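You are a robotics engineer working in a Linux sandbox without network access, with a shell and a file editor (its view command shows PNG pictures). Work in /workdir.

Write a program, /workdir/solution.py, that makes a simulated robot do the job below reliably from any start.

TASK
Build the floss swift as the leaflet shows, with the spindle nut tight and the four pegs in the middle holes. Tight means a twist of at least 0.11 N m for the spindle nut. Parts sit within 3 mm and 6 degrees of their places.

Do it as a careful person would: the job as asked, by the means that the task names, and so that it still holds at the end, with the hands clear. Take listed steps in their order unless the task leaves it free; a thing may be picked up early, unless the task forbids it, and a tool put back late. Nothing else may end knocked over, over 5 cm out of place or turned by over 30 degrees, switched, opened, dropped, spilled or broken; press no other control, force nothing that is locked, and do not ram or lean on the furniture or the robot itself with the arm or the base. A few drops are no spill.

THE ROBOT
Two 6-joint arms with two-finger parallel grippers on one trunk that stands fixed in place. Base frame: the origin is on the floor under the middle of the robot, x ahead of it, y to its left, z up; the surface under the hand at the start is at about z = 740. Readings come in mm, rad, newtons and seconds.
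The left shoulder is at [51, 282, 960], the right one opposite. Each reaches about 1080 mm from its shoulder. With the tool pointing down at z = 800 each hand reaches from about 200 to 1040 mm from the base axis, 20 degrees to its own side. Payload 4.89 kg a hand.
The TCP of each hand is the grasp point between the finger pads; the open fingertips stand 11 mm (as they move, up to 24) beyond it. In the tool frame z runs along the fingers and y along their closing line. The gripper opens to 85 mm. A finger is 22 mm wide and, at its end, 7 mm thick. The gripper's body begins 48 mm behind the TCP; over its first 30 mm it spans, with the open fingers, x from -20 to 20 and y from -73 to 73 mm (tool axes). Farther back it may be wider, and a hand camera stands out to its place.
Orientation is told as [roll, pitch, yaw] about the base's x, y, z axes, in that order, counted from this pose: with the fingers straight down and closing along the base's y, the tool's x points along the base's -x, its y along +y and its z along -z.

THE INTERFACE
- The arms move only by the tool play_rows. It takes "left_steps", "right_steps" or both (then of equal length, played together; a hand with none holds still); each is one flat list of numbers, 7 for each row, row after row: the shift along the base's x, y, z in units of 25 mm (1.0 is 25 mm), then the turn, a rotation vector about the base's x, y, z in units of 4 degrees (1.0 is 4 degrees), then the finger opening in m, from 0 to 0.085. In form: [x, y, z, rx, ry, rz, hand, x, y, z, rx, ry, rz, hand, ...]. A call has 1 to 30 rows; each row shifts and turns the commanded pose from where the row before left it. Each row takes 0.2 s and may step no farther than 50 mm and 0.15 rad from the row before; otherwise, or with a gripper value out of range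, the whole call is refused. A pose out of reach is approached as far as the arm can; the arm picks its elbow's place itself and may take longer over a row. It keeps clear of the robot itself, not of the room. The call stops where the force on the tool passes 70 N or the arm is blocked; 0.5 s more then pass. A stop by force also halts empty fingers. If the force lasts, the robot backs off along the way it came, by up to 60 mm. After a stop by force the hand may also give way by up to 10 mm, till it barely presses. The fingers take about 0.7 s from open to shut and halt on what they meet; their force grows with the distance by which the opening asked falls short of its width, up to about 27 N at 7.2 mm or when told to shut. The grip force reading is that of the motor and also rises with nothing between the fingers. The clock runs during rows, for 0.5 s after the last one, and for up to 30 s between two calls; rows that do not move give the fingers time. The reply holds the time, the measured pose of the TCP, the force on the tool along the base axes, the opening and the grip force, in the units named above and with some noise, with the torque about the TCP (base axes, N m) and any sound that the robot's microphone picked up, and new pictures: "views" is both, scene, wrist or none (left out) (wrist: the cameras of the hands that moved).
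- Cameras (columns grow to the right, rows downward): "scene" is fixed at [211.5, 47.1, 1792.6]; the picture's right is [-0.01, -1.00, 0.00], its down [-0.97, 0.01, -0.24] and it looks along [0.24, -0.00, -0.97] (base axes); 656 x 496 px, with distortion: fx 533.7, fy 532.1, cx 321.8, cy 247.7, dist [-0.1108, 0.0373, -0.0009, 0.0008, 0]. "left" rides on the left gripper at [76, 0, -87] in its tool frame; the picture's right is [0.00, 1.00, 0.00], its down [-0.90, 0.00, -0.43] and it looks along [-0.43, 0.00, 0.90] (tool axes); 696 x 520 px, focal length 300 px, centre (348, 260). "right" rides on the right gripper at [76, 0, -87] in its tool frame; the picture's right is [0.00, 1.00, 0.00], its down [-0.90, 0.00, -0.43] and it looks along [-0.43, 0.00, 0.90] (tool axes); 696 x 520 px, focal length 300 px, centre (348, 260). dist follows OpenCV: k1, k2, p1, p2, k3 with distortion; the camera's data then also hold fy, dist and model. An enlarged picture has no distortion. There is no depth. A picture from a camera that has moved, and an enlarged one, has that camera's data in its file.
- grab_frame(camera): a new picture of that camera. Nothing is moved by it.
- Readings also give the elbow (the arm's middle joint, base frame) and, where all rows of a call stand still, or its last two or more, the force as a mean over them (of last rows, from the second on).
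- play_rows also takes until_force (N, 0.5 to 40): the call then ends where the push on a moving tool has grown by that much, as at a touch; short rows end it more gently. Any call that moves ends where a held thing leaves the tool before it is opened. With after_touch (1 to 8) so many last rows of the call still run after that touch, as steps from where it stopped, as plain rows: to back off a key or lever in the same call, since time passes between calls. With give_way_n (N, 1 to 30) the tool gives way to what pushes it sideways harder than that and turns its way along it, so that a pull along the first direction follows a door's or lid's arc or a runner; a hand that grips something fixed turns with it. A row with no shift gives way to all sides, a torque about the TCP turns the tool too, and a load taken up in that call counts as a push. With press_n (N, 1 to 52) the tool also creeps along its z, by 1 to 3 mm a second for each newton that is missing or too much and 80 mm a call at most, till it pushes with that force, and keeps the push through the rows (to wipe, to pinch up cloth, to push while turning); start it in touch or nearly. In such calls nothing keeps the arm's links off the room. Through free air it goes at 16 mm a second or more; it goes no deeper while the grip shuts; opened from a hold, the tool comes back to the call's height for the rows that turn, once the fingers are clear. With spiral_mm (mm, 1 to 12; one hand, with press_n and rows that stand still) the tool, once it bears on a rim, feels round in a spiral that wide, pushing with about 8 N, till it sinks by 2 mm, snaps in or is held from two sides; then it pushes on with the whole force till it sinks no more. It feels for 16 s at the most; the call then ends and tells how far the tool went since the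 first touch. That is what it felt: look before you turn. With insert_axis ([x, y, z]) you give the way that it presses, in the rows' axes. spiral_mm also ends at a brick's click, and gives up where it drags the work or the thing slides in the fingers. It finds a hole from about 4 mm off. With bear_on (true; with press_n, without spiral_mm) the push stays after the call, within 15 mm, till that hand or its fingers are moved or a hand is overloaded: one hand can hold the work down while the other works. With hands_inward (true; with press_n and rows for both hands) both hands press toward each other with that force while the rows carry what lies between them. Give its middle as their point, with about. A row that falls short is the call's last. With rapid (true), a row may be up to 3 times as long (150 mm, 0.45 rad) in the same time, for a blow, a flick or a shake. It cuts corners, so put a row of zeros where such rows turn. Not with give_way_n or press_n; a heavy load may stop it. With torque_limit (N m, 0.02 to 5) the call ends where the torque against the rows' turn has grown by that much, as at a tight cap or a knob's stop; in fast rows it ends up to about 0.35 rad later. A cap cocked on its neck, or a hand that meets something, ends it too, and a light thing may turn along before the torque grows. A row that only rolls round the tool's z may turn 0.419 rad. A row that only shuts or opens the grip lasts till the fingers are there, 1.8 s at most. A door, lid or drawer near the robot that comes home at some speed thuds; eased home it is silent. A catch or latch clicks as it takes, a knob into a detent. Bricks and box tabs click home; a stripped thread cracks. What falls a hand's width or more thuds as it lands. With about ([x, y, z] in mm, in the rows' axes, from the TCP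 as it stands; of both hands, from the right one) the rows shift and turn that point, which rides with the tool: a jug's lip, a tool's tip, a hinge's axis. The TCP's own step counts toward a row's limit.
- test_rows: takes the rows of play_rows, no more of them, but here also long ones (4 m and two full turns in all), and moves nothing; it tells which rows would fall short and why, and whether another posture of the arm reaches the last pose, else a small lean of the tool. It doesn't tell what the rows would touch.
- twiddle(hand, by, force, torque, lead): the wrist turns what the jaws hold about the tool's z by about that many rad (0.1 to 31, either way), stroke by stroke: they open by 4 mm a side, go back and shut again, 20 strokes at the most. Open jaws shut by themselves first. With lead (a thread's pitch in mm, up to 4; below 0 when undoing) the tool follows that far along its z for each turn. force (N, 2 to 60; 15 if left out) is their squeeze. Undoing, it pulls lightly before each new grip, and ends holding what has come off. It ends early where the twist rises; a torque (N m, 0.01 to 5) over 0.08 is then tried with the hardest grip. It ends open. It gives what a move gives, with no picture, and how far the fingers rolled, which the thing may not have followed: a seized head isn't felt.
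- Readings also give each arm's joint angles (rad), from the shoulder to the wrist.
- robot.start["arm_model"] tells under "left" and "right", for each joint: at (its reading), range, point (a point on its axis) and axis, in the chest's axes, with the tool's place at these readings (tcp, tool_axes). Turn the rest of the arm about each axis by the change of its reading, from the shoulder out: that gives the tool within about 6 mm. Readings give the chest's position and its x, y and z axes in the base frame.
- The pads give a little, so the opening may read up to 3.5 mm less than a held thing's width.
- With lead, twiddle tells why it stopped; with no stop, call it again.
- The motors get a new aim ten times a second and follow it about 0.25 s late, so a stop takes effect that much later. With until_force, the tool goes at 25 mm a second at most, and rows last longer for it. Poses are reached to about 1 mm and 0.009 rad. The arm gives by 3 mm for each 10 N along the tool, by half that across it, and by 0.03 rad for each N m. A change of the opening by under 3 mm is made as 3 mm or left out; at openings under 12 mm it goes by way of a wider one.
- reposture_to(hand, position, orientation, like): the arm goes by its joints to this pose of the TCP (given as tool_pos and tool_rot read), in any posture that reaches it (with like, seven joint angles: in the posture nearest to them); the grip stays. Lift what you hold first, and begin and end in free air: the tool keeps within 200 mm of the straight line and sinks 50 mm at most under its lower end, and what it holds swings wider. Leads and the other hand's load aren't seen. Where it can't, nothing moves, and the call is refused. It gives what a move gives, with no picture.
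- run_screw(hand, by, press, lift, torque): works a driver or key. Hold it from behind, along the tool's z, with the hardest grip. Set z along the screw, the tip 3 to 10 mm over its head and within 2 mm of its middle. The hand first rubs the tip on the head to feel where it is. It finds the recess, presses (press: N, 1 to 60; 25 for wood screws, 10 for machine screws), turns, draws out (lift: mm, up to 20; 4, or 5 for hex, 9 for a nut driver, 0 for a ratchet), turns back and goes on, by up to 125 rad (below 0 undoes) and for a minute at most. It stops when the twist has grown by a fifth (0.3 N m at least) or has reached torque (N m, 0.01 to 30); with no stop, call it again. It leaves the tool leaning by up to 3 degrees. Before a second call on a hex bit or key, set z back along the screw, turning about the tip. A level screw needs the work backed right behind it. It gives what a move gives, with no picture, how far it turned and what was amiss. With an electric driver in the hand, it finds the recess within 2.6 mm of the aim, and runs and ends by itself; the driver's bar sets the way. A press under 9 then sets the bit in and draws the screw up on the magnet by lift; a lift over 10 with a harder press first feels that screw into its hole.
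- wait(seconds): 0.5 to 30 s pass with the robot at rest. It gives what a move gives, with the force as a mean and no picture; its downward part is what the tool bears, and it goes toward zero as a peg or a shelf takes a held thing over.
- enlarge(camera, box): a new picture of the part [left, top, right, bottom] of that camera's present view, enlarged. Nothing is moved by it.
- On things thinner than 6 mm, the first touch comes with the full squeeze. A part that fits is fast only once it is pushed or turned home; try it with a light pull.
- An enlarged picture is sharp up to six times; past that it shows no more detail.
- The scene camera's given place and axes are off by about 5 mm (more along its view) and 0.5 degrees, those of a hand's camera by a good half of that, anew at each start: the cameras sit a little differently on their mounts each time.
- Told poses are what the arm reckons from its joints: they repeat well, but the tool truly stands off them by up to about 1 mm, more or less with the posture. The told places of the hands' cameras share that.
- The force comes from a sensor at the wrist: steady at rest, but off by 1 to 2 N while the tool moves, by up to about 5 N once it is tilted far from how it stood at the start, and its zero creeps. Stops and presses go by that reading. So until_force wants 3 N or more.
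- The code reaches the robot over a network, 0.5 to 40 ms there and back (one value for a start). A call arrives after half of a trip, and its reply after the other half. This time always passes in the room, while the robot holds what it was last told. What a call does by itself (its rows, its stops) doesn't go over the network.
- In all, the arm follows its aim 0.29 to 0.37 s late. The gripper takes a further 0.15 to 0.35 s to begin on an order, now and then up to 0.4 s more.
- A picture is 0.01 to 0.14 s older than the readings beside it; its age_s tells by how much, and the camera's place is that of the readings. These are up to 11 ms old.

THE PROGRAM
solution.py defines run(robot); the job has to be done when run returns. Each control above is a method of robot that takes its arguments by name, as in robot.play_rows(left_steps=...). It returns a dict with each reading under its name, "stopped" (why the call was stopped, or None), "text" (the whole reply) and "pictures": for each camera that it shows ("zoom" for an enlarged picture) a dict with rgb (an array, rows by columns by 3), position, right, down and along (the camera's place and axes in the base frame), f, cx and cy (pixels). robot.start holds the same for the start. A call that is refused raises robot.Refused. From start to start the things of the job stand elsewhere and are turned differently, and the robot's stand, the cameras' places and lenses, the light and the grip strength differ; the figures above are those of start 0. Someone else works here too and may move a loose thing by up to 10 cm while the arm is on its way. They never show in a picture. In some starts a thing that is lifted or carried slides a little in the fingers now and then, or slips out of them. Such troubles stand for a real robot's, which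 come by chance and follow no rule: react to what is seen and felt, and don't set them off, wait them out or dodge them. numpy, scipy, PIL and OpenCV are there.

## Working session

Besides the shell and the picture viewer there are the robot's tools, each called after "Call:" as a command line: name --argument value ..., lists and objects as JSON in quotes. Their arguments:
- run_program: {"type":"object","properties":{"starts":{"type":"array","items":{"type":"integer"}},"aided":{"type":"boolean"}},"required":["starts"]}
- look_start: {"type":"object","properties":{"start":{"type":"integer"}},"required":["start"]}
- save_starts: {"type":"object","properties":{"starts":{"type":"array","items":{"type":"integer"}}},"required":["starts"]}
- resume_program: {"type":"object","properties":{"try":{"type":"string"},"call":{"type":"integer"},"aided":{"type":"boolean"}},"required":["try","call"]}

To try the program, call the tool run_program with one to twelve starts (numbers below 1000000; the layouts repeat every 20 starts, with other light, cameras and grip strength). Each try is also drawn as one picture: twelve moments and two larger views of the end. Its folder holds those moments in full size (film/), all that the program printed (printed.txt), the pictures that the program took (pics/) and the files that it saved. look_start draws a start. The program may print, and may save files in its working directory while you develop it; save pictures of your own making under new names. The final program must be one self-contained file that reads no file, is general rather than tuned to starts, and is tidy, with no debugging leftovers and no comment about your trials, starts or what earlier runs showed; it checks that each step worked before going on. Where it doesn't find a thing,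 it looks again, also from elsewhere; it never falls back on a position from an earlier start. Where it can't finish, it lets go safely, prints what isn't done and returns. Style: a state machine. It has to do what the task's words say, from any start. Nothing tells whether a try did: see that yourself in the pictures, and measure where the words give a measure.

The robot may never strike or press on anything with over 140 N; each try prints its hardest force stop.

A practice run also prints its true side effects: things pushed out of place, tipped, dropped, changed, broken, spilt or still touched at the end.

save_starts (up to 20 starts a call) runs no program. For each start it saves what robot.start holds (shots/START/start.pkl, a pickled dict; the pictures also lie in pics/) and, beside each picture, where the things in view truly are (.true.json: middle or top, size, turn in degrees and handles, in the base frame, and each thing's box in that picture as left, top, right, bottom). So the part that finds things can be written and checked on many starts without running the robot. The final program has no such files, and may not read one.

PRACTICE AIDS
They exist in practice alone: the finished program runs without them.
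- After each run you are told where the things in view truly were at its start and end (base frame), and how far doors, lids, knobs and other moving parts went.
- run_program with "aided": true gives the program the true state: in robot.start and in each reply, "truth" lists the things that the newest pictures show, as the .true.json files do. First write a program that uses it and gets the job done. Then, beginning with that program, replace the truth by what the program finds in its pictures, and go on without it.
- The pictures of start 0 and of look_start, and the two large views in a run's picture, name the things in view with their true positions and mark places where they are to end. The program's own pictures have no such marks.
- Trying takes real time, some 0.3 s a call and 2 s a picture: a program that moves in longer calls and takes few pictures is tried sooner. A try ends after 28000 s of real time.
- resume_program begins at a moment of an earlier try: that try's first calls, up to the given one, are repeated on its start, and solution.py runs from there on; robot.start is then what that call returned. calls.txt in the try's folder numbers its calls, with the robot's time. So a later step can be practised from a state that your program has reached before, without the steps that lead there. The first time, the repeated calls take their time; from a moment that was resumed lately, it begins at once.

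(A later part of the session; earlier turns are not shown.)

```bash
cd /workdir; tail -12 src/b_*.py; head -48 src/c_*.py; cat src/e_*.py src/f_*.py
```

```text
            ((-10.95, face, tip - 34), (-10.95, face, tip - 5), 2),
            ((-6, face, tip), (6, face, tip), 1.5),
            ((10.95, rubber, tip - 29), (10.95, rubber, tip - 5), 2),
            ((10.95, back, tip - 25), (10.95, back, tip - 5), 2),
            ((10.13, face, tip - 2.27), (10.13, back, tip - 2.27), 0.8),
            ((10.95, rubber, tip - 37.4), (10.95, back - 2 * way, tip - 37.4), 0.6),
            ((10.25, way * 7.86, -48.66), (10.25, way * 18.48, -48.66), 1),
            ((10.14, 0, -50.71), (10.25, way * 7.86, -48.66), 0.8),
            ((10.25, way * 18.48, -48.66), (11.35, way * 18.48, -51.66), 0.6))]
    return Shape('hand', None, tube(37.5, (-150, -140)), edges)


# ------------------------------------------------------------------------------------ vision

CAMERA_MOUNT = pose((76.2, 0, -86.6), -25.5 * DEGREE * Y) @ pose(turn=90 * DEGREE * Z)
COLOUR_AXES = np.float32([[0.3, 0.5, 0.2], [0.8, 0, -0.8], [-0.4, 0.8, -0.4]])


class View:
    """A picture of a hand's camera, as log brightness, red against blue and green against both."""

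    def __init__(self, picture, tool, mount, opening, cast=(0, 0, 0)):
        self.tool, self.camera = tool, tool @ mount
        self.eye = self.camera[:3, 3]
        self.focal, self.centre = picture['f'], np.array([picture['cx'], picture['cy']]) - 0.5
        rgb = picture['rgb'].astype(np.float32) + 16
        self.plain = cv2.transform(rgb, COLOUR_AXES)
        self.image = cv2.transform(np.log(rgb), COLOUR_AXES) - np.float32(cast)
        self.size = np.array(self.image.shape[1::-1])
        self.hand = gripper(round(opening)).at(tool)

    def project(self, points):
        local = (points - self.eye) @ self.camera[:3, :3]
        return local[..., :2] * (self.focal / np.maximum(local[..., 2:], 1.0)) + self.centre

    def pixel_size(self, points):
        return (points - self.eye) @ self.camera[:3, 2] / self.focal

    def covers(self, points, border=4):
        pixels = self.project(points)
        return ((pixels > border) & (pixels < self.size - 1 - border)).all(-1)

    def read(self, points, image=None):
        pixels = self.project(points).astype(np.float32)
        image = self.image if image is None else image
        return cv2.remap(image, pixels, None, cv2.INTER_LINEAR, borderMode=cv2.BORDER_REPLICATE)

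    def cast(self):
        """The colour of the brighter half of the picture, which is taken for grey."""
        pixels = self.image[::4, ::4].reshape(-1, 3)
        return np.median(pixels[pixels[:, 0] > np.median(pixels[:, 0])], 0) * (0, 1, 1)

    def tinted(self, tint, masks):
        """How much each pixel has of a tint, from 0 to 1; none where one of the solids is."""
        bright, red, green = cv2.split(cv2.GaussianBlur(self.image, (0, 0), 0.8))
        share = {'wood': lambda: ramp(red, 0.08, 0.18) * ramp(green, 0.16, 0.1) * ramp(green, -0.25, -0.15),
                 'brass': lambda: ramp(red, 0.2, 0.4) * ramp(green, 0.07, 0.14),
                 'purple': lambda: ramp(green, -0.12, -0.22),
                 'white': lambda: ramp(bright - np.median(bright), 0, 0.6) * ramp(red, 0.3, 0.15)}[tint]()
        for solid in masks:
# ------------------------------------------------------------------------------------- hands

DOWN = pose(turn=np.pi * Y)
WIDE_OPEN = 85.0
ROLL_LIMIT = 2.75                   # of the last joint, to either side
BRISK, CARRYING, CREEPING = 45.0, 18.0, 3.0         # mm a row
TOUCH = 4.0                         # N


class Setback(Exception):
    """Something did not go as it should."""


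def attitude(place, yaw, pitch=0.0):
    """A tool pose with the fingers down; a positive pitch raises the camera's side."""
    return pose(place, yaw * Z) @ DOWN @ pose(turn=pitch * Y)


def yaw_of(tool):
    return heading(nudged(tool, turn=swing(tool[:3, 2], -Z)) @ DOWN)


class Hand:
    """One arm with its gripper and camera. load is what it holds, posed in the tool frame."""

    def __init__(self, robot, name):
        self.robot, self.name, self.side = robot, name, 1 if name == 'left' else -1
        self.mount, self.cast, self.load = CAMERA_MOUNT, np.zeros(3), None
        self.note(robot.start)
        self.aim, self.grip = self.tool, WIDE_OPEN

    def note(self, reply):
        place, angles, self.opening, self.force, self.torque = (
            reply[f'{self.name}_{key}']
            for key in ('tool_pos', 'tool_rot', 'opening', 'wrist_force', 'wrist_torque'))
        self.tool = pose(place, Rotation.from_euler('xyz', angles).as_rotvec()) @ DOWN

    @property
    def held(self):
        """The load where it now is."""
        return Thing(self.load.shape, self.tool @ self.load.at)

    def stretch(self, place):
        """The level way to a place from the axis on which the arm swings."""
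        return place[:2] - (60, self.side * 420)

    def bearing(self, place):
        """The way in which the arm stretches out to a place."""
        x, y = self.stretch(place)
        return np.arctan2(y, x) + self.side * np.arcsin(132 / max(np.hypot(x, y), 140))

    def roll(self, tool):
        return wrap(yaw_of(tool) - self.bearing(tool[:3, 3]))

    def is_cramped(self, tool):
        """Whether the wrist would have to roll too far or come too near the shoulder."""
        return abs(self.roll(tool)) > ROLL_LIMIT or norm(self.stretch(carry(tool, -242 * Z))) < 275

    def wrist(self, tool):
        """The middle of the joint at the end of the forearm."""
        across = level(self.bearing(tool[:3, 3]) + np.pi / 2)
        return carry(tool, -242 * Z) + 100 * unit(np.cross(across, tool[:3, 2]))

    def path(self, first, last, pace, spin=0.14):
        """Poses along a straight line, with the wrist rolling the way that its joint allows."""
        rolls = np.array([self.roll(first), self.roll(last)])
        tilts = np.array([swing(-Z, tool[:3, 2]) for tool in (first, last)])
        places = np.array([first[:3, 3], last[:3, 3]])
        yaws = rolls + [self.bearing(place) for place in places]
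        turn = abs(yaws[1] - yaws[0]) * 1.03 + norm(tilts[1] - tilts[0])
        count = int(max(norm(places[1] - places[0]) / pace, turn / spin)) + 1
        shares = [np.array([1 - share, share]) for share in np.arange(1, count + 1) / count]
        return [pose(share @ places, share @ tilts) @ attitude((0, 0, 0), share @ yaws) for share in shares]

    def rows(self, poses):
        rows = [[*(last[:3, 3] - first[:3, 3]) / 25, *turn_between(first, last) / (4 * DEGREE), self.grip / 1000]
                for first, last in zip([self.aim] + poses, poses)]
        return {f'{self.name}_steps': np.round(rows, 6).ravel().tolist()}

    def reaches(self, tool):
        poses = self.path(self.aim, tool, 80.0, 0.4)
        return 'every row is in reach' in self.robot.test_rows(**self.rows(poses))['text']

    def play(self, poses, **limits):
        """Goes through the poses; gives False if one of the limits ended that early."""
        for first in range(0, len(poses), 30):
            part = poses[first:first + 30]
            reply = self.robot.play_rows(**self.rows(part), **limits)
            self.note(reply)
            self.aim = self.tool if reply['stopped'] else part[-1]
            if reply['stopped']:
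                if 'asked' not in reply['stopped']:
                    raise Setback(reply['stopped'])
                return False
        return True

    def move(self, *goals, pace=None):
        """Goes from goal to goal through free air, and comes to rest."""
        poses = [self.aim]
        for goal in goals:
            if not np.allclose(goal, poses[-1], atol=1e-3):
                poses += self.path(poses[-1], goal, pace or (CARRYING if self.load else BRISK)) + [goal]
        self.play(poses[1:])

    def reckon(self):
        """Counts the next moves from where the tool really is."""
        self.aim = self.tool

    def steady(self, goal, point, window=(4 * X, 4 * Y)):
        """Brings a point that rides with the tool exactly to where it is in the goal pose.

        The arm rounds steps of under a millimetre, so each correction goes out and back. The window
        holds two directions, each divided by the miss that is allowed along it.
        """
        for share in (1, 0.8) + (0.5,) * 10:
            miss = point - carry(self.tool @ inverse(goal), point)
            if norm(window @ miss) < 1 and abs(miss[2]) < 1.5:
                break
            target = nudged(self.aim, share * miss)
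            self.play([nudged(target, (1.7, 1.7, 2)), target])

    def feel(self, goal, force=TOUCH):
        """Creeps straight down to a goal's height until something is touched; gives what is left."""
        self.play(self.path(self.aim, raised(self.aim, goal[2, 3] - self.tool[2, 3]), CREEPING), until_force=force)
        return self.tool[2, 3] - goal[2, 3]

    def rest(self):
        """Stands still for a moment, which makes force and torque read as means."""
        self.note(self.robot.wait(seconds=0.5))

    def set_fingers(self, opening):
        self.grip = min(opening, WIDE_OPEN)
        self.play([self.aim])

    def let_go(self, opening):
        self.load = None
        self.set_fingers(opening)
        self.reckon()

    def look(self, points=None):
        """A new view, enlarged round the given points."""
        if points is None:
            picture = self.robot.grab_frame(camera=self.name)['pictures'][self.name]
        else:
            picture = self.enlarge(points)
        return View(picture, self.tool, self.mount, self.opening, self.cast)

    def enlarge(self, points):
        whole = self.robot.start['pictures'][self.name]
        size = np.array(whole['rgb'].shape[1::-1])
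        local = carry(inverse(self.tool @ self.mount), points)
        pixels = whole['f'] * local[:, :2] / np.maximum(local[:, 2:], 1) + (whole['cx'], whole['cy'])
        pixels = np.clip(pixels, 0, size)
        half = size / 2 * np.clip(((np.ptp(pixels, axis=0) + 40) / size).max(), 1 / 6, 0.98)
        middle = np.clip((pixels.min(0) + pixels.max(0)) / 2, half, size - half)
        corners = np.r_[middle - half, middle + half].round(2).tolist()
        return self.robot.enlarge(camera=self.name, box=corners)['pictures']['zoom']

    def calibrate(self):
        """Learns the camera's place and colour cast; gives whether the fingers were made out."""
        marks = np.concatenate(hand_marks(self.opening).edges)[:, :3]
        fit = calibrate(self.enlarge(carry(self.tool, marks)), self.opening)
        if fit.quality > 0.8:
            self.mount = fit.at
        self.cast = self.cast + self.look().cast()
        return fit.quality > 0.8


# ---------------------------------------------------------------------------------- planning

Choice = namedtuple('Choice', 'cost tool opening width')
AMPLE = 5.0                         # mm of room that are as good as any more
YAWS = np.arange(-180, 180, 15) * DEGREE


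def room_for(hand, choice, obstacles, thing=Solids()):
    """The room that a hand has at a choice's pose and on its way straight down to it."""
    opened, shut = (carry(choice.tool, hand_points(round(gap))) for gap in (choice.opening, choice.width))
    if (hand.is_cramped(choice.tool) or obstacles.clearance(hand.wrist(choice.tool)[None], 70) < 70
            or obstacles.clearance(shut, 1.0) < 0.5):
        return 0.0
    around = (obstacles + thing).near(opened, 45)
    if around.clearance(opened, 1.0) < 0.5:
        return 0.0
    return min(around.clearance(opened + rise * Z, AMPLE) for rise in (AMPLE, 15, 28, 45))


def best_choice(hand, choices, obstacles, thing=Solids()):
    """The cheapest choice that leaves the hand room, if there is one."""
    best, worth = None, -np.inf
    for choice in sorted(choices, key=lambda choice: choice.cost):
        if AMPLE - choice.cost <= worth:
            break
        room = room_for(hand, choice, obstacles, thing)
        if room > 1 and room - choice.cost > worth and hand.reaches(choice.tool):
            best, worth = choice, room - choice.cost
    return best


def awkwardness(tool):
    """Grows as the camera turns away from the robot and as the tool leans."""
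    return abs(yaw_of(tool)) / 2 + lean(tool)


def bar_holds(bar, distances):
    """Ways to take a bar across its width, with the camera over its middle."""
    up = np.sign(bar.at[2, 2])
    for rank, distance in enumerate(distances):
        for way in (-1, 1):
            turn = np.diag([-way, way * up, -up, 1])
            depths = bar.shape.height / 2 - np.array([2.5, 6.5, 9.5])
            yield 3 * rank, bar.at @ pose(way * distance * X) @ turn, bar.shape.width, depths


def round_holds(thing):
    """Ways to take a round thing across its axis, at best with the hand along that, from its top."""
    shape, axis = thing.shape, thing.at[:3, 2]
    is_level, is_two_sided = lean(thing.at) < 8 * DEGREE, shape in (HUB, WASHER)
    middles, width, depths = {HUB: ([0], HUB.width, (7, 2)), WASHER: ([0], WASHER.width, (2.5, 1.2, -0.3)),
                              NUT: ([2], NUT.width, (5.5, 3.5, 1))}.get(shape, ([30], PEG.width, (14,)))
    for yaw in YAWS if is_level else np.arctan2(axis[1], axis[0]) + np.array([0, np.pi]):
        tilt = np.arctan2(-axis @ level(yaw), axis[2])
        if is_level and (axis[2] > 0 or is_two_sided):
            pitches = np.array([0, 12, 22, -15]) * DEGREE
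        else:
            pitches = np.r_[np.clip(-wrap(tilt, np.pi) / DEGREE, -30, 50), -30, -22, -10, 0, 20, 40] * DEGREE
        for pitch in pitches:
            if shape is PEG and lean(thing.at) > 30 * DEGREE:
                middles, width = (6, 13, -18), 14.9
                depths = (np.array([6, 4.5, 3]) - 9.2 * abs(np.sin(pitch))) / np.cos(pitch)
            askew = wrap(tilt + pitch, np.pi if is_two_sided else 2 * np.pi)
            cost = 4 * abs(askew) + 6 * (askew < -32 * DEGREE) + 6 * (askew > 63 * DEGREE) + 3 * (is_level and pitch != 0)
            for rank, middle in enumerate(middles):
                yield cost + 3 * rank ** 2, attitude(carry(thing.at, middle * Z), yaw, pitch), width, depths


def grasps(holds):
    """Each hold at several depths, and with the fingers wide or close by the thing."""
    for cost, middle, width, depths in holds:
        for rank, depth in enumerate(depths):
            for extra, spare, aside in ((0, 22, 0), (1, 11, 0), (1, 14, 5.3), (1, 14, -5.3)):
                tool = middle @ pose((0, aside, depth - fingertip(width)))
                yield Choice(cost + awkwardness(tool) + 1.5 * rank + extra, tool, width + spare, width)


def placings(hand, seat, width, radial=None):
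    """Ways to bring a hand's load to a seat; radial is a line along which the fingers should open."""
    shape = hand.load.shape
    turns = [pose(turn=yaw * Z) for yaw in YAWS] if shape.is_round else [pose(), AROUND]
    if shape in (HUB, WASHER):
        turns += [turn @ OVER for turn in turns]
    for turn in turns:
        tool = seat @ turn @ inverse(hand.load.at)
        cost = awkwardness(tool) + norm(turn_between(hand.aim, tool)) / 2 - 3 * tool[2, 0]
        if radial is not None:
            cost += 6 * norm(np.cross(radial, tool[:3, 1]))
        if -tool[2, 2] > np.cos((25 if shape is NUT else 66) * DEGREE):
            yield Choice(cost, tool, width + 13, width)


def layings(hand, places, obstacles):
    """Ways to put a hand's load down at some places so that it stays, at best the right way up."""
    load = hand.load
    rests = {PEG: {90: 0}, NUT: {0: 0, 90: 3, 180: 6}}.get(load.shape, {0: 0, 180: 0})
    for pitch in np.arange(-30, 61, 5) * DEGREE:
        tilt = np.arccos(np.clip((attitude((0, 0, 0), 0, pitch) @ load.at)[2, 2], -1, 1)) / DEGREE
        cost = min(extra + (abs(tilt - rest) / 8) ** 2 for rest, extra in rests.items())
        for rank, place in enumerate(places if cost < 10 else []):
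            for yaw in np.array([90, -90, 45, -45, 0]) * DEGREE:
                tool = attitude((0, 0, 0), yaw, pitch)
                points = carry(tool, load.points)
                tool = nudged(tool, place - points.mean(0) * (1, 1, 0) + (1 - points[:, 2].min()) * Z)
                if obstacles.clearance(carry(tool, load.points) + 10 * Z, 10) >= 10:
                    for drop in (0, 3, 6):
                        yield Choice(cost + rank / 2 + drop / 3 + abs(np.cos(yaw)), raised(tool, drop),
                                     hand.opening + 13, hand.opening)


def way_out(thing, obstacles, front):
    """The level shift along a free path, behind the front, that gives a thing and a hand on it most room."""
    points, hand = thing.points, thing.place + np.outer((50, 80, 110), Z)
    around = obstacles.only(obstacles.tops() > points[:, 2].min() + 3)
    ways = [distance * level(yaw) for distance in (20, 40, 60) for yaw in YAWS]
    ways = [way for way in ways if way[0] > min(front - thing.place[0], -1)]
    least = min(around.clearance(points), 0) - 0.5
    return max(ways, key=lambda way: around.clearance(points + way, 20) + around.clearance(hand + way, 90) - norm(way) / 4
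               - 100 * any(around.clearance(points + share * way) < least for share in (0.1, 0.3, 0.6, 1)))


def body_points(hand):
    """Points on a hand and its load, in the tool frame; empty fingers may have any opening."""
    if hand.load:
        return np.r_[hand_points(round(hand.opening)), hand.load.points]
    return np.unique(np.concatenate([hand_points(opening) for opening in (0, 30, 60, 85)]), axis=0)


def is_clear(hand, tools, obstacles, margin):
    points = body_points(hand)
    return all(obstacles.clearance(carry(tool, points), margin) >= margin for tool in tools)


def route(hand, goal, obstacles):
    """Up, across and down to a goal, no higher than it takes to pass over everything."""
    ends = hand.aim, goal
    lowest = [carry(end, body_points(hand))[:, 2].min() for end in ends]
    for height in TABLE_TOP + np.arange(48, 400, 12):
        first, last = (raised(end, max(0, height - low)) for end, low in zip(ends, lowest))
        if is_clear(hand, [first] + hand.path(first, last, 25.0, 0.2), obstacles, 10):
            return first, last, goal
    raise Setback('there is no free way')


def viewpoint(hand, tool, marks, obstacles):
    """The pose moved aside just so far that neither hand nor load hides the marks."""
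    blind = gripper(round(hand.opening)) + hand.load.solids
    for distance in (16, 26, 38, 50):
        for angle in np.array([180, 135, 225, 90, 270, 0]) * DEGREE:
            aside = nudged(tool, distance * level(yaw_of(tool) + np.pi + angle))
            eye = carry(aside, hand.mount[:3, 3])
            if not blind.at(aside).hide(eye, marks, 1.5).any() and is_clear(hand, [aside], obstacles, 5):
                return aside
    return raised(tool, 25)
```

```bash
cd /workdir; sed -n 1,400p src/g_*.py
```

```text
# ----------------------------------------------------------------------------------- the job

Step = namedtuple('Step', 'name shape base seat')
FOOT, CROSS, LOWER, UPPER, TOP = 'spindle foot', 'cross foot', 'lower arm', 'upper arm', 'spindle nut'
STEPS = [Step(CROSS, CROSS_FOOT, FOOT, CROSSWISE),
         Step('hub', HUB, FOOT, pose(24 * Z)),
         Step('lower washer', WASHER, FOOT, pose(41.5 * Z)),
         Step(LOWER, ARM, FOOT, pose(52 * Z)),
         Step(UPPER, ARM, LOWER, CROSSWISE),
         Step('upper washer', WASHER, FOOT, pose(62.5 * Z)),
         Step(TOP, NUT, FOOT, pose(73 * Z)),
         Step('first peg', PEG, UPPER, OVER @ pose((PEG_HOLE, 0, 33.5))),
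         Step('second peg', PEG, UPPER, OVER @ pose((-PEG_HOLE, 0, 33.5))),
         Step('third peg', PEG, LOWER, pose((PEG_HOLE, 0, 33.5))),
         Step('fourth peg', PEG, LOWER, pose((-PEG_HOLE, 0, 33.5)))]
PEG_STEPS = STEPS[-4:]

SURE = 0.52                         # merit of a fit that is believed
PATIENCE = 20                       # setbacks in one step before the job is given up
THREAD = 6.0                        # how far the nut runs down, at 1 mm a turn
BEARING = 4.5                       # how far the hand pushes down on the nut to keep the swift still
SNUG, TIGHT, TIGHT_ENOUGH = 0.1, 0.2, (0.175, 0.16, 0.135)      # N m
PEG_BIAS = 0.15                     # how far outward of its hole's middle a peg is aimed
PEG_STAGES = (1.1, 3.6, 6.0, 9.8, PEG_STEM - 0.2)               # depths at which a peg is looked at
LOOKOUTS = ((-35, 220, 280), (70, 250, 300), (-90, 480, 330), (60, 480, 330), (-130, 200, 330))


class Builder:
    """The state machine: each state is a method that gives the next one."""

    def __init__(self, robot):
        self.robot = robot
        self.left, self.right = Hand(robot, 'left'), Hand(robot, 'right')
        self.hand = self.left                   # the one at work
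        self.board = None
        self.room = self.area = TABLE           # what to keep clear of; where parts may lie
        self.built, self.loose, self.doubted = {}, [], []
        self.thing = None                       # the part that is to be taken next
        self.last_left = None                   # a part that was left somewhere, unconfirmed
        self.choice = None                      # the planned grasp or placing
        self.depth = 0.0                        # how far the load goes in
        self.run_down = 0.0                     # turns that the nut has been given
        self.shoves = 0                         # given to parts for the present step
        self.setbacks = Counter()

    def run(self):
        state = self.locate
        while state:
            try:
                state = state()
            except (Setback, self.robot.Refused) as trouble:
                state = None if state == self.give_up else self.setback(trouble)

    def setback(self, reason):
        name = self.step.name if self.step else 'last look'
        print(f'{name}: {reason}')
        self.setbacks[name] += 1
        return self.recover if self.setbacks[name] < PATIENCE else self.give_up

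    # What is known

    @property
    def step(self):
        return next((step for step in STEPS if step.name not in self.built), None)

    @property
    def foot(self):
        return self.built[FOOT]

    @property
    def idle_hand(self):
        return self.left if self.hand is self.right else self.right

    @property
    def askew(self):
        """How far the arms are turned from standing over the feet."""
        return wrap(heading(self.built[LOWER].at) - heading(self.foot.at), np.pi)

    def things(self, *without):
        return [thing for thing in (self.board, *self.built.values(), *self.loose)
                if thing and thing not in without]

    def carried(self):
        return [hand.held for hand in (self.left, self.right) if hand.load]

    def obstacles(self, *without):
        return solids_of(self.things(*without)) + self.room

    def seat(self, step):
        return levelled(self.built[step.base].at @ step.seat)

    def is_seated(self, step, at):
        seat = self.seat(step)
        off, turn = at[:3, 3] - seat[:3, 3], turn_between(seat, at)
        is_square = lean(at) < 8 * DEGREE and (step.shape.is_round or at[2, 2] * seat[2, 2] > 0
                                               and abs(wrap(turn[2], np.pi)) < 8 * DEGREE)
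        return is_square and norm(off[:2]) < 4 and abs(off[2]) < (6 if step.shape is PEG else 3)

    def candidates(self):
        """The loose things that would do for the next step, the handiest first."""
        seat = self.seat(self.step)
        things = [thing for thing in self.loose if thing.shape is self.step.shape]
        return sorted(things, key=lambda thing: norm(thing.place - seat[:3, 3])
                      + 500 * norm(thing.at[:3, 2] - seat[:3, 2]) * (thing.shape in (ARM, PEG)))

    # Keeping that up to date

    def fit(self, thing, views, starts, reach, slack):
        """Fits a thing anew near the starts, or raises a setback."""
        others = solids_of(self.things(thing) + self.carried())
        fit = match(views, thing.shape, starts, reach, slack, others, axes=thing.at[:3, :3])
        if fit.merit < SURE:
            raise Setback(f'the {thing.shape.name} is not where it was expected')
        return fit.at

    def shift(self, name, at):
        """Notes a built part's new pose. The others go along, but arms and feet turn each on their own."""
        before = self.built[name].at
        spins = {other: part.shape in (ARM, PEG) for other, part in self.built.items()}
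        for other, part in self.built.items():
            part.at = (at @ inverse(before) @ part.at if spins[other] == spins[name]
                       else nudged(part.at, at[:3, 3] - before[:3, 3]))

    def refit_arm(self, name, views, span=12):
        """Fits an arm, which turns freely on the spindle and rocks a little."""
        arm = self.built[name]
        starts = [nudged(levelled(arm.at), turn=yaw * DEGREE * Z) for yaw in range(-span, span + 1, 2)]
        self.shift(name, self.fit(arm, views, starts, 7.0, (3, 3, 0.5, 0.5, 0.5, 3)))

    def refit_swift(self, views, span=18):
        """Fits the feet and the spindle; once arms hide much of them, these tell where the middle is."""
        reach, slack, enough = 8.0, LYING_FLAT, SURE
        if LOWER in self.built:
            self.refit_arm(LOWER, views, span if UPPER in self.built else 2 * span)
            self.foot.at[:2, 3] = self.built[LOWER].place[:2]
            reach, slack, enough = 0.0, (0.4, 0.4, *LYING_FLAT[2:]), 0.3
        feet = [self.built[name] for name in (FOOT, CROSS) if name in self.built]
        shape, span = (FEET, span) if CROSS in self.built else (SPINDLE_FOOT, 2 * span)
        starts = [nudged(self.foot.at, turn=yaw * DEGREE * Z) for yaw in range(-span, span + 1, 2)]
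        fit = match(views, shape, starts, reach, slack, solids_of(self.things(*feet) + self.carried()))
        if fit.merit < enough:
            raise Setback('the feet are not where they were expected')
        self.shift(FOOT, fit.at)

    def refit_load(self, view):
        """Sees how the load lies in the fingers now; gives whether it was made out."""
        hand = self.hand
        held, pads = hand.held, carry(hand.tool, 12 * Z)
        for pitches in ((0, -5, 5, -11, 11), (-16, 16, -22, 22, -30, 30, -40, 40)):
            starts = [nudged(held.at, drop * Z, pitch * DEGREE * hand.tool[:3, 1], pads)
                      for drop in (0, -4, -8, 4, 8) for pitch in pitches]
            fit = match([view], held.shape, starts, 7.0, (3, 1, 3, 1, 5, 1), Solids(), 5, hand.tool[:3, :3])
            if fit.merit > SURE:
                hand.load.at = inverse(hand.tool) @ fit.at
                return True
        return False

    def confirm(self, step, views):
        """Counts a step as done if its part is seen in its place, else as not done; gives which."""
        self.built.pop(step.name, None)
        part = Thing(step.shape, self.seat(step))
        try:
            at = self.fit(part, views, [raised(part.at, rise) for rise in (0, 4, 8)], 3.0, (1, 1, 3, 2, 2, 3))
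        except Setback:
            return False
        if self.is_seated(step, at):
            self.adopt(step, at)
        return step.name in self.built

    def adopt(self, step, at):
        """Counts a step as done, with its part seen in the given pose."""
        seat = self.seat(step)
        turn = wrap(heading(at) - heading(seat), np.pi) if step.name == LOWER else 0
        self.built[step.name] = Thing(step.shape, nudged(seat, turn=turn * Z))

    def update_swift(self, views):
        """Finds the swift again, even where it has been pushed away, and sees which pegs are in it."""
        try:
            self.refit_swift(views, 44)
        except Setback:
            name = LOWER if LOWER in self.built else FOOT
            top, shifts = self.built[name], range(-100, 101, 40)
            span = 44 if (UPPER if name == LOWER else CROSS) in self.built else 88
            starts = [nudged(top.at, (x, y, 0), yaw * DEGREE * Z) for x in shifts for y in shifts
                      for yaw in range(-span, span + 1, 4)]
            fit = match(views, top.shape, starts, 21.0, LYING_FLAT, solids_of(self.carried()), 4)
            if fit.merit < SURE:
                raise
            self.shift(name, fit.at)
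            self.refit_swift(views, 44)
        for step in PEG_STEPS if TOP in self.built else ():
            self.confirm(step, views)

    # Ways

    def travel(self, hand, goal):
        hand.move(*route(hand, goal, self.obstacles()))

    def post(self, hand, ahead, aside, height):
        """A pose on a hand's own side of the board's middle."""
        middle = carry(self.board.at, 195 * Y) * (1, 1, 0)
        return attitude(middle + (ahead, hand.side * aside, TABLE_TOP + height), 0)

    def park(self, hand):
        self.travel(hand, self.post(hand, -80, 430, 300))

    def use(self, hand):
        """Makes a hand the working one and gets the other out of its way."""
        self.hand = hand
        if abs(self.idle_hand.aim[1, 3] - self.foot.place[1]) < 330:
            self.park(self.idle_hand)

    def withdraw(self, hand, height=TABLE_TOP + 155):
        """Straight up, until the fingertips or the load are over everything."""
        lowest = carry(hand.aim, body_points(hand))[:, 2].min()
        hand.move(raised(hand.aim, max(0, height - lowest)), pace=CARRYING)

    def take_hold(self, choice):
        """Comes down on a thing and shuts the fingers on it."""
        hand = self.hand
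        hand.grip = choice.opening
        hand.reckon()
        self.travel(hand, raised(choice.tool, 26))
        if hand.feel(choice.tool) > 3:
            raise Setback('the fingers met something on the way down')
        hand.set_fingers(0)
        if not -3.5 < hand.opening - choice.width < 2:
            hand.set_fingers(choice.opening)
            raise Setback('the fingers did not shut on the part')

    def wind(self, angle, sink, spin, **limits):
        """Turns the hand about the spindle while it sinks; gives False if a limit ended that."""
        hand, count = self.hand, int(abs(angle) / spin) + 1
        return hand.play([nudged(hand.aim, -sink * share * Z, angle * share * Z, self.foot.place)
                          for share in np.arange(1, count + 1) / count], **limits)

    # States: finding things

    def locate(self):
        """Calibrates the cameras and finds the board by its rack of pegs."""
        unsure = hands = [self.left, self.right]
        for ahead in (500, 650, 380):
            for hand in hands:
                above = attitude((ahead, 20 + 200 * hand.side, TABLE_TOP + 360), 0)
                hand.move(raised(hand.aim, max(0, above[2, 3] - hand.aim[2, 3])), above)
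            unsure = [hand for hand in unsure if not hand.calibrate()]
            views = [hand.look() for hand in hands]
            areas = (tube(130, (0, 2000), *place[:2]) for view in views[::-1]
                     for place, _, score in spots(view, PEG, [], TABLE, 1) if score > 0.6)
            board = next((board for area in areas for board in search(views, [BOARD], [], area)), None)
            if board and not unsure:
                self.board = Thing(BOARD, refine(views, BOARD, board.at, LYING_FLAT, Solids(), 3.0).at)
                back = self.board.solids.skin(1000.0)[:, 0].max()
                leaflet = box((0, 200), (-1000, 1000), (70, 340)).at(pose((back + 18, 0, TABLE_TOP), 36 * DEGREE * Y))
                self.room = TABLE + leaflet
                self.area = box((0, back + 70), self.board.place[1] + np.array([-700, 900]), (0, 2000))
                return self.survey
        raise Setback('the board is not to be seen')

    def survey(self):
        """Looks over the table, from further places until the part for the next step is seen."""
        remembered, hands = solids_of(self.loose), (self.hand, self.idle_hand)
        self.loose = [self.last_left] if self.last_left and not self.hand.load else []
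        is_fresh = False
        for lookout in LOOKOUTS:
            for hand in hands:
                hand.grip = hand.grip if hand.load else WIDE_OPEN
                hand.move(*route(hand, self.post(hand, *lookout), self.obstacles() + remembered))
            views = [hand.look() for hand in hands]
            try:
                if FOOT not in self.built:
                    self.built.update((FOOT, foot) for foot in search(views, [SPINDLE_FOOT], self.things(), self.area))
                elif not is_fresh:
                    self.update_swift(views)
            except Setback:
                continue
            is_fresh = FOOT in self.built
            if is_fresh:
                wanted = Counter(step.shape for step in STEPS if step.name not in self.built)
                wanted.subtract(thing.shape for thing in self.loose + self.carried())
                self.loose += search(views, sorted(wanted.elements(), key=lambda shape: shape.is_round),
                                     self.things() + self.carried() + self.doubted, self.area)
                if self.hand.load or not self.step or self.candidates():
                    return self.choose
        self.doubted = []
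        raise Setback('the part is nowhere to be seen' if is_fresh else 'the spindle is nowhere to be seen')

    def choose(self):
        """Decides what comes next."""
        if self.hand.load:
            self.use(self.hand)
            return self.align
        if self.step in (PEG_STEPS[0], None) and abs(self.askew) > (2 if self.step else 4) * DEGREE:
            return self.true_up
        if not self.step:
            return self.finish
        candidates, self.last_left = self.candidates(), None
        if not candidates:
            return self.survey
        self.thing = candidates[self.shoves % len(candidates) if self.step.shape.is_round else 0]
        self.use(self.left if self.thing.place[1] > self.foot.place[1] + 20 else self.right)
        return self.approach

    # States: taking a part

    def approach(self):
        """Measures the part from two places, the second right over it, and plans the grasp."""
        hand, thing, step = self.hand, self.thing, self.step
        hand.grip = min(thing.shape.width + 22, WIDE_OPEN)
        yaw = 0 if thing.shape.is_round else wrap(heading(thing.at), np.pi)
        goal = attitude(thing.place + 40 * level(yaw) - 45 * hand.side * level(yaw + np.pi / 2)
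                        + (thing.shape.height / 2 + 50) * Z, yaw)
        while not is_clear(hand, [goal], self.obstacles(), 20):
            goal = raised(goal, 10)
        views = []
        for _ in range(4):
            self.travel(hand, goal)
            views[1:] = [hand.look(thing.points)]
            self.measure(thing, views)
            off = thing.place - self.seat(step)[:3, 3]
            if thing.shape is NUT and norm(off[:2]) < 4:
                self.loose.remove(thing)
                self.run_down = THREAD - np.clip(off[2] - 0.8, 0, THREAD)
                return self.screw
            if self.is_seated(step, thing.at):
                self.loose.remove(thing)
                self.adopt(step, thing.at)
                return self.choose
            holds = round_holds(thing) if thing.shape.is_round else bar_holds(thing, (36, 52, 70))
            self.choice = best_choice(hand, grasps(holds), self.obstacles(thing), thing.solids)
            if not self.choice:
                return self.shove
            goal, hand.grip = raised(self.choice.tool, 38), self.choice.opening
            if len(views) == 2 and norm(goal[:3, 3] - hand.aim[:3, 3]) < 15 and norm(turn_between(goal, hand.aim)) < 0.3:
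                break
        return self.pick

    def measure(self, thing, views):
        """Fits a loose thing, whichever way it lies, and the bars close by it."""
        starts = [raised(thing.at, rise) for rise in (0, -3, 3, -7, 7)]
        if thing.shape in (HUB, NUT, WASHER):
            starts += resting(views[0].eye, thing.place, thing.shape, postures(thing.shape, False)[0],
                              self.obstacles(thing))
        elif not thing.shape.is_round:
            starts += [start @ OVER for start in starts]
        slack = (5, 5, 5, 6, 6, 3)
        try:
            thing.at = self.fit(thing, views, starts, 10.0, slack)
        except Setback:
            views[:] = [self.hand.look()]
            found = search(views, [thing.shape], self.things(thing), tube(120, (0, 2000), *thing.place[:2]))
            if not found:
                self.doubted += [thing] * thing.shape.is_round
                raise
            thing.at = found[0].at
        for other in self.loose:
            if other is not thing and not other.shape.is_round and other.solids.clearance(thing.points) < 28:
                other.at = self.fit(other, views, [other.at], 5.0, (3, 3, 1, 0.5, 0.5, 2))

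    def pick(self):
        """Grips the part and lifts it."""
        hand, thing = self.hand, self.thing
        self.take_hold(self.choice)
        self.loose.remove(thing)
        hold = inverse(hand.tool) @ thing.at
        hand.load = Thing(thing.shape, nudged(hold, -hold[1, 3] * Y))
        hand.move(raised(hand.aim, 25), pace=8.0)
        if hand.opening < self.choice.width - 4:
            raise Setback(f'the {thing.shape.name} slipped out of the fingers')
        return self.align

    def shove(self):
        """Drags a part that is hemmed in to where there is more room, with the fingertips on its top."""
        hand, thing = self.hand, self.thing
        way = way_out(thing, self.obstacles(thing), self.board.solids.skin(1000.0)[:, 0].min())
        top = thing.place * (1, 1, 0) + (thing.points[:, 2].max() + fingertip(0) + 1) * Z
        touches = [Choice(abs(yaw) / 2, attitude(top, yaw), 0, 0) for yaw in YAWS]
        choice = best_choice(hand, touches, self.obstacles(thing))
        if not choice:
            self.doubted.append(thing)
            raise Setback(f'there is no room for the fingers at the {thing.shape.name}')
        hand.set_fingers(0)
        self.travel(hand, raised(choice.tool, 8))
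        hand.feel(raised(choice.tool, -12))
        hand.move(raised(hand.aim, -2.5))
        hand.play(hand.path(hand.aim, nudged(hand.aim, way), 4.0), until_force=15.0)
        hand.move(raised(hand.aim, 20))
        self.shoves += 1
        return self.setback(f'the {thing.shape.name} had to be moved to make room for the fingers')

    def set_down(self):
        """Puts the load on a free spot of the board, to be taken anew."""
        hand, obstacles = self.hand, self.obstacles()
        places = [carry(self.board.at, (x, 195 + hand.side * y, -8)) for x in range(-100, 61, 40)
                  for y in range(90, 331, 40)]
        high, low = (obstacles.only(obstacles.tops() > TABLE_TOP + height) for height in (45, 12))
        places.sort(key=lambda place: -high.clearance(place[None], 160) - 2 * low.clearance(place[None], 50))
        choice = best_choice(hand, layings(hand, places[self.setbacks[self.step.name] % 8:][:6], obstacles), obstacles)
        if not choice:
            raise Setback(f'there is no place to put the {hand.load.shape.name} down')
```

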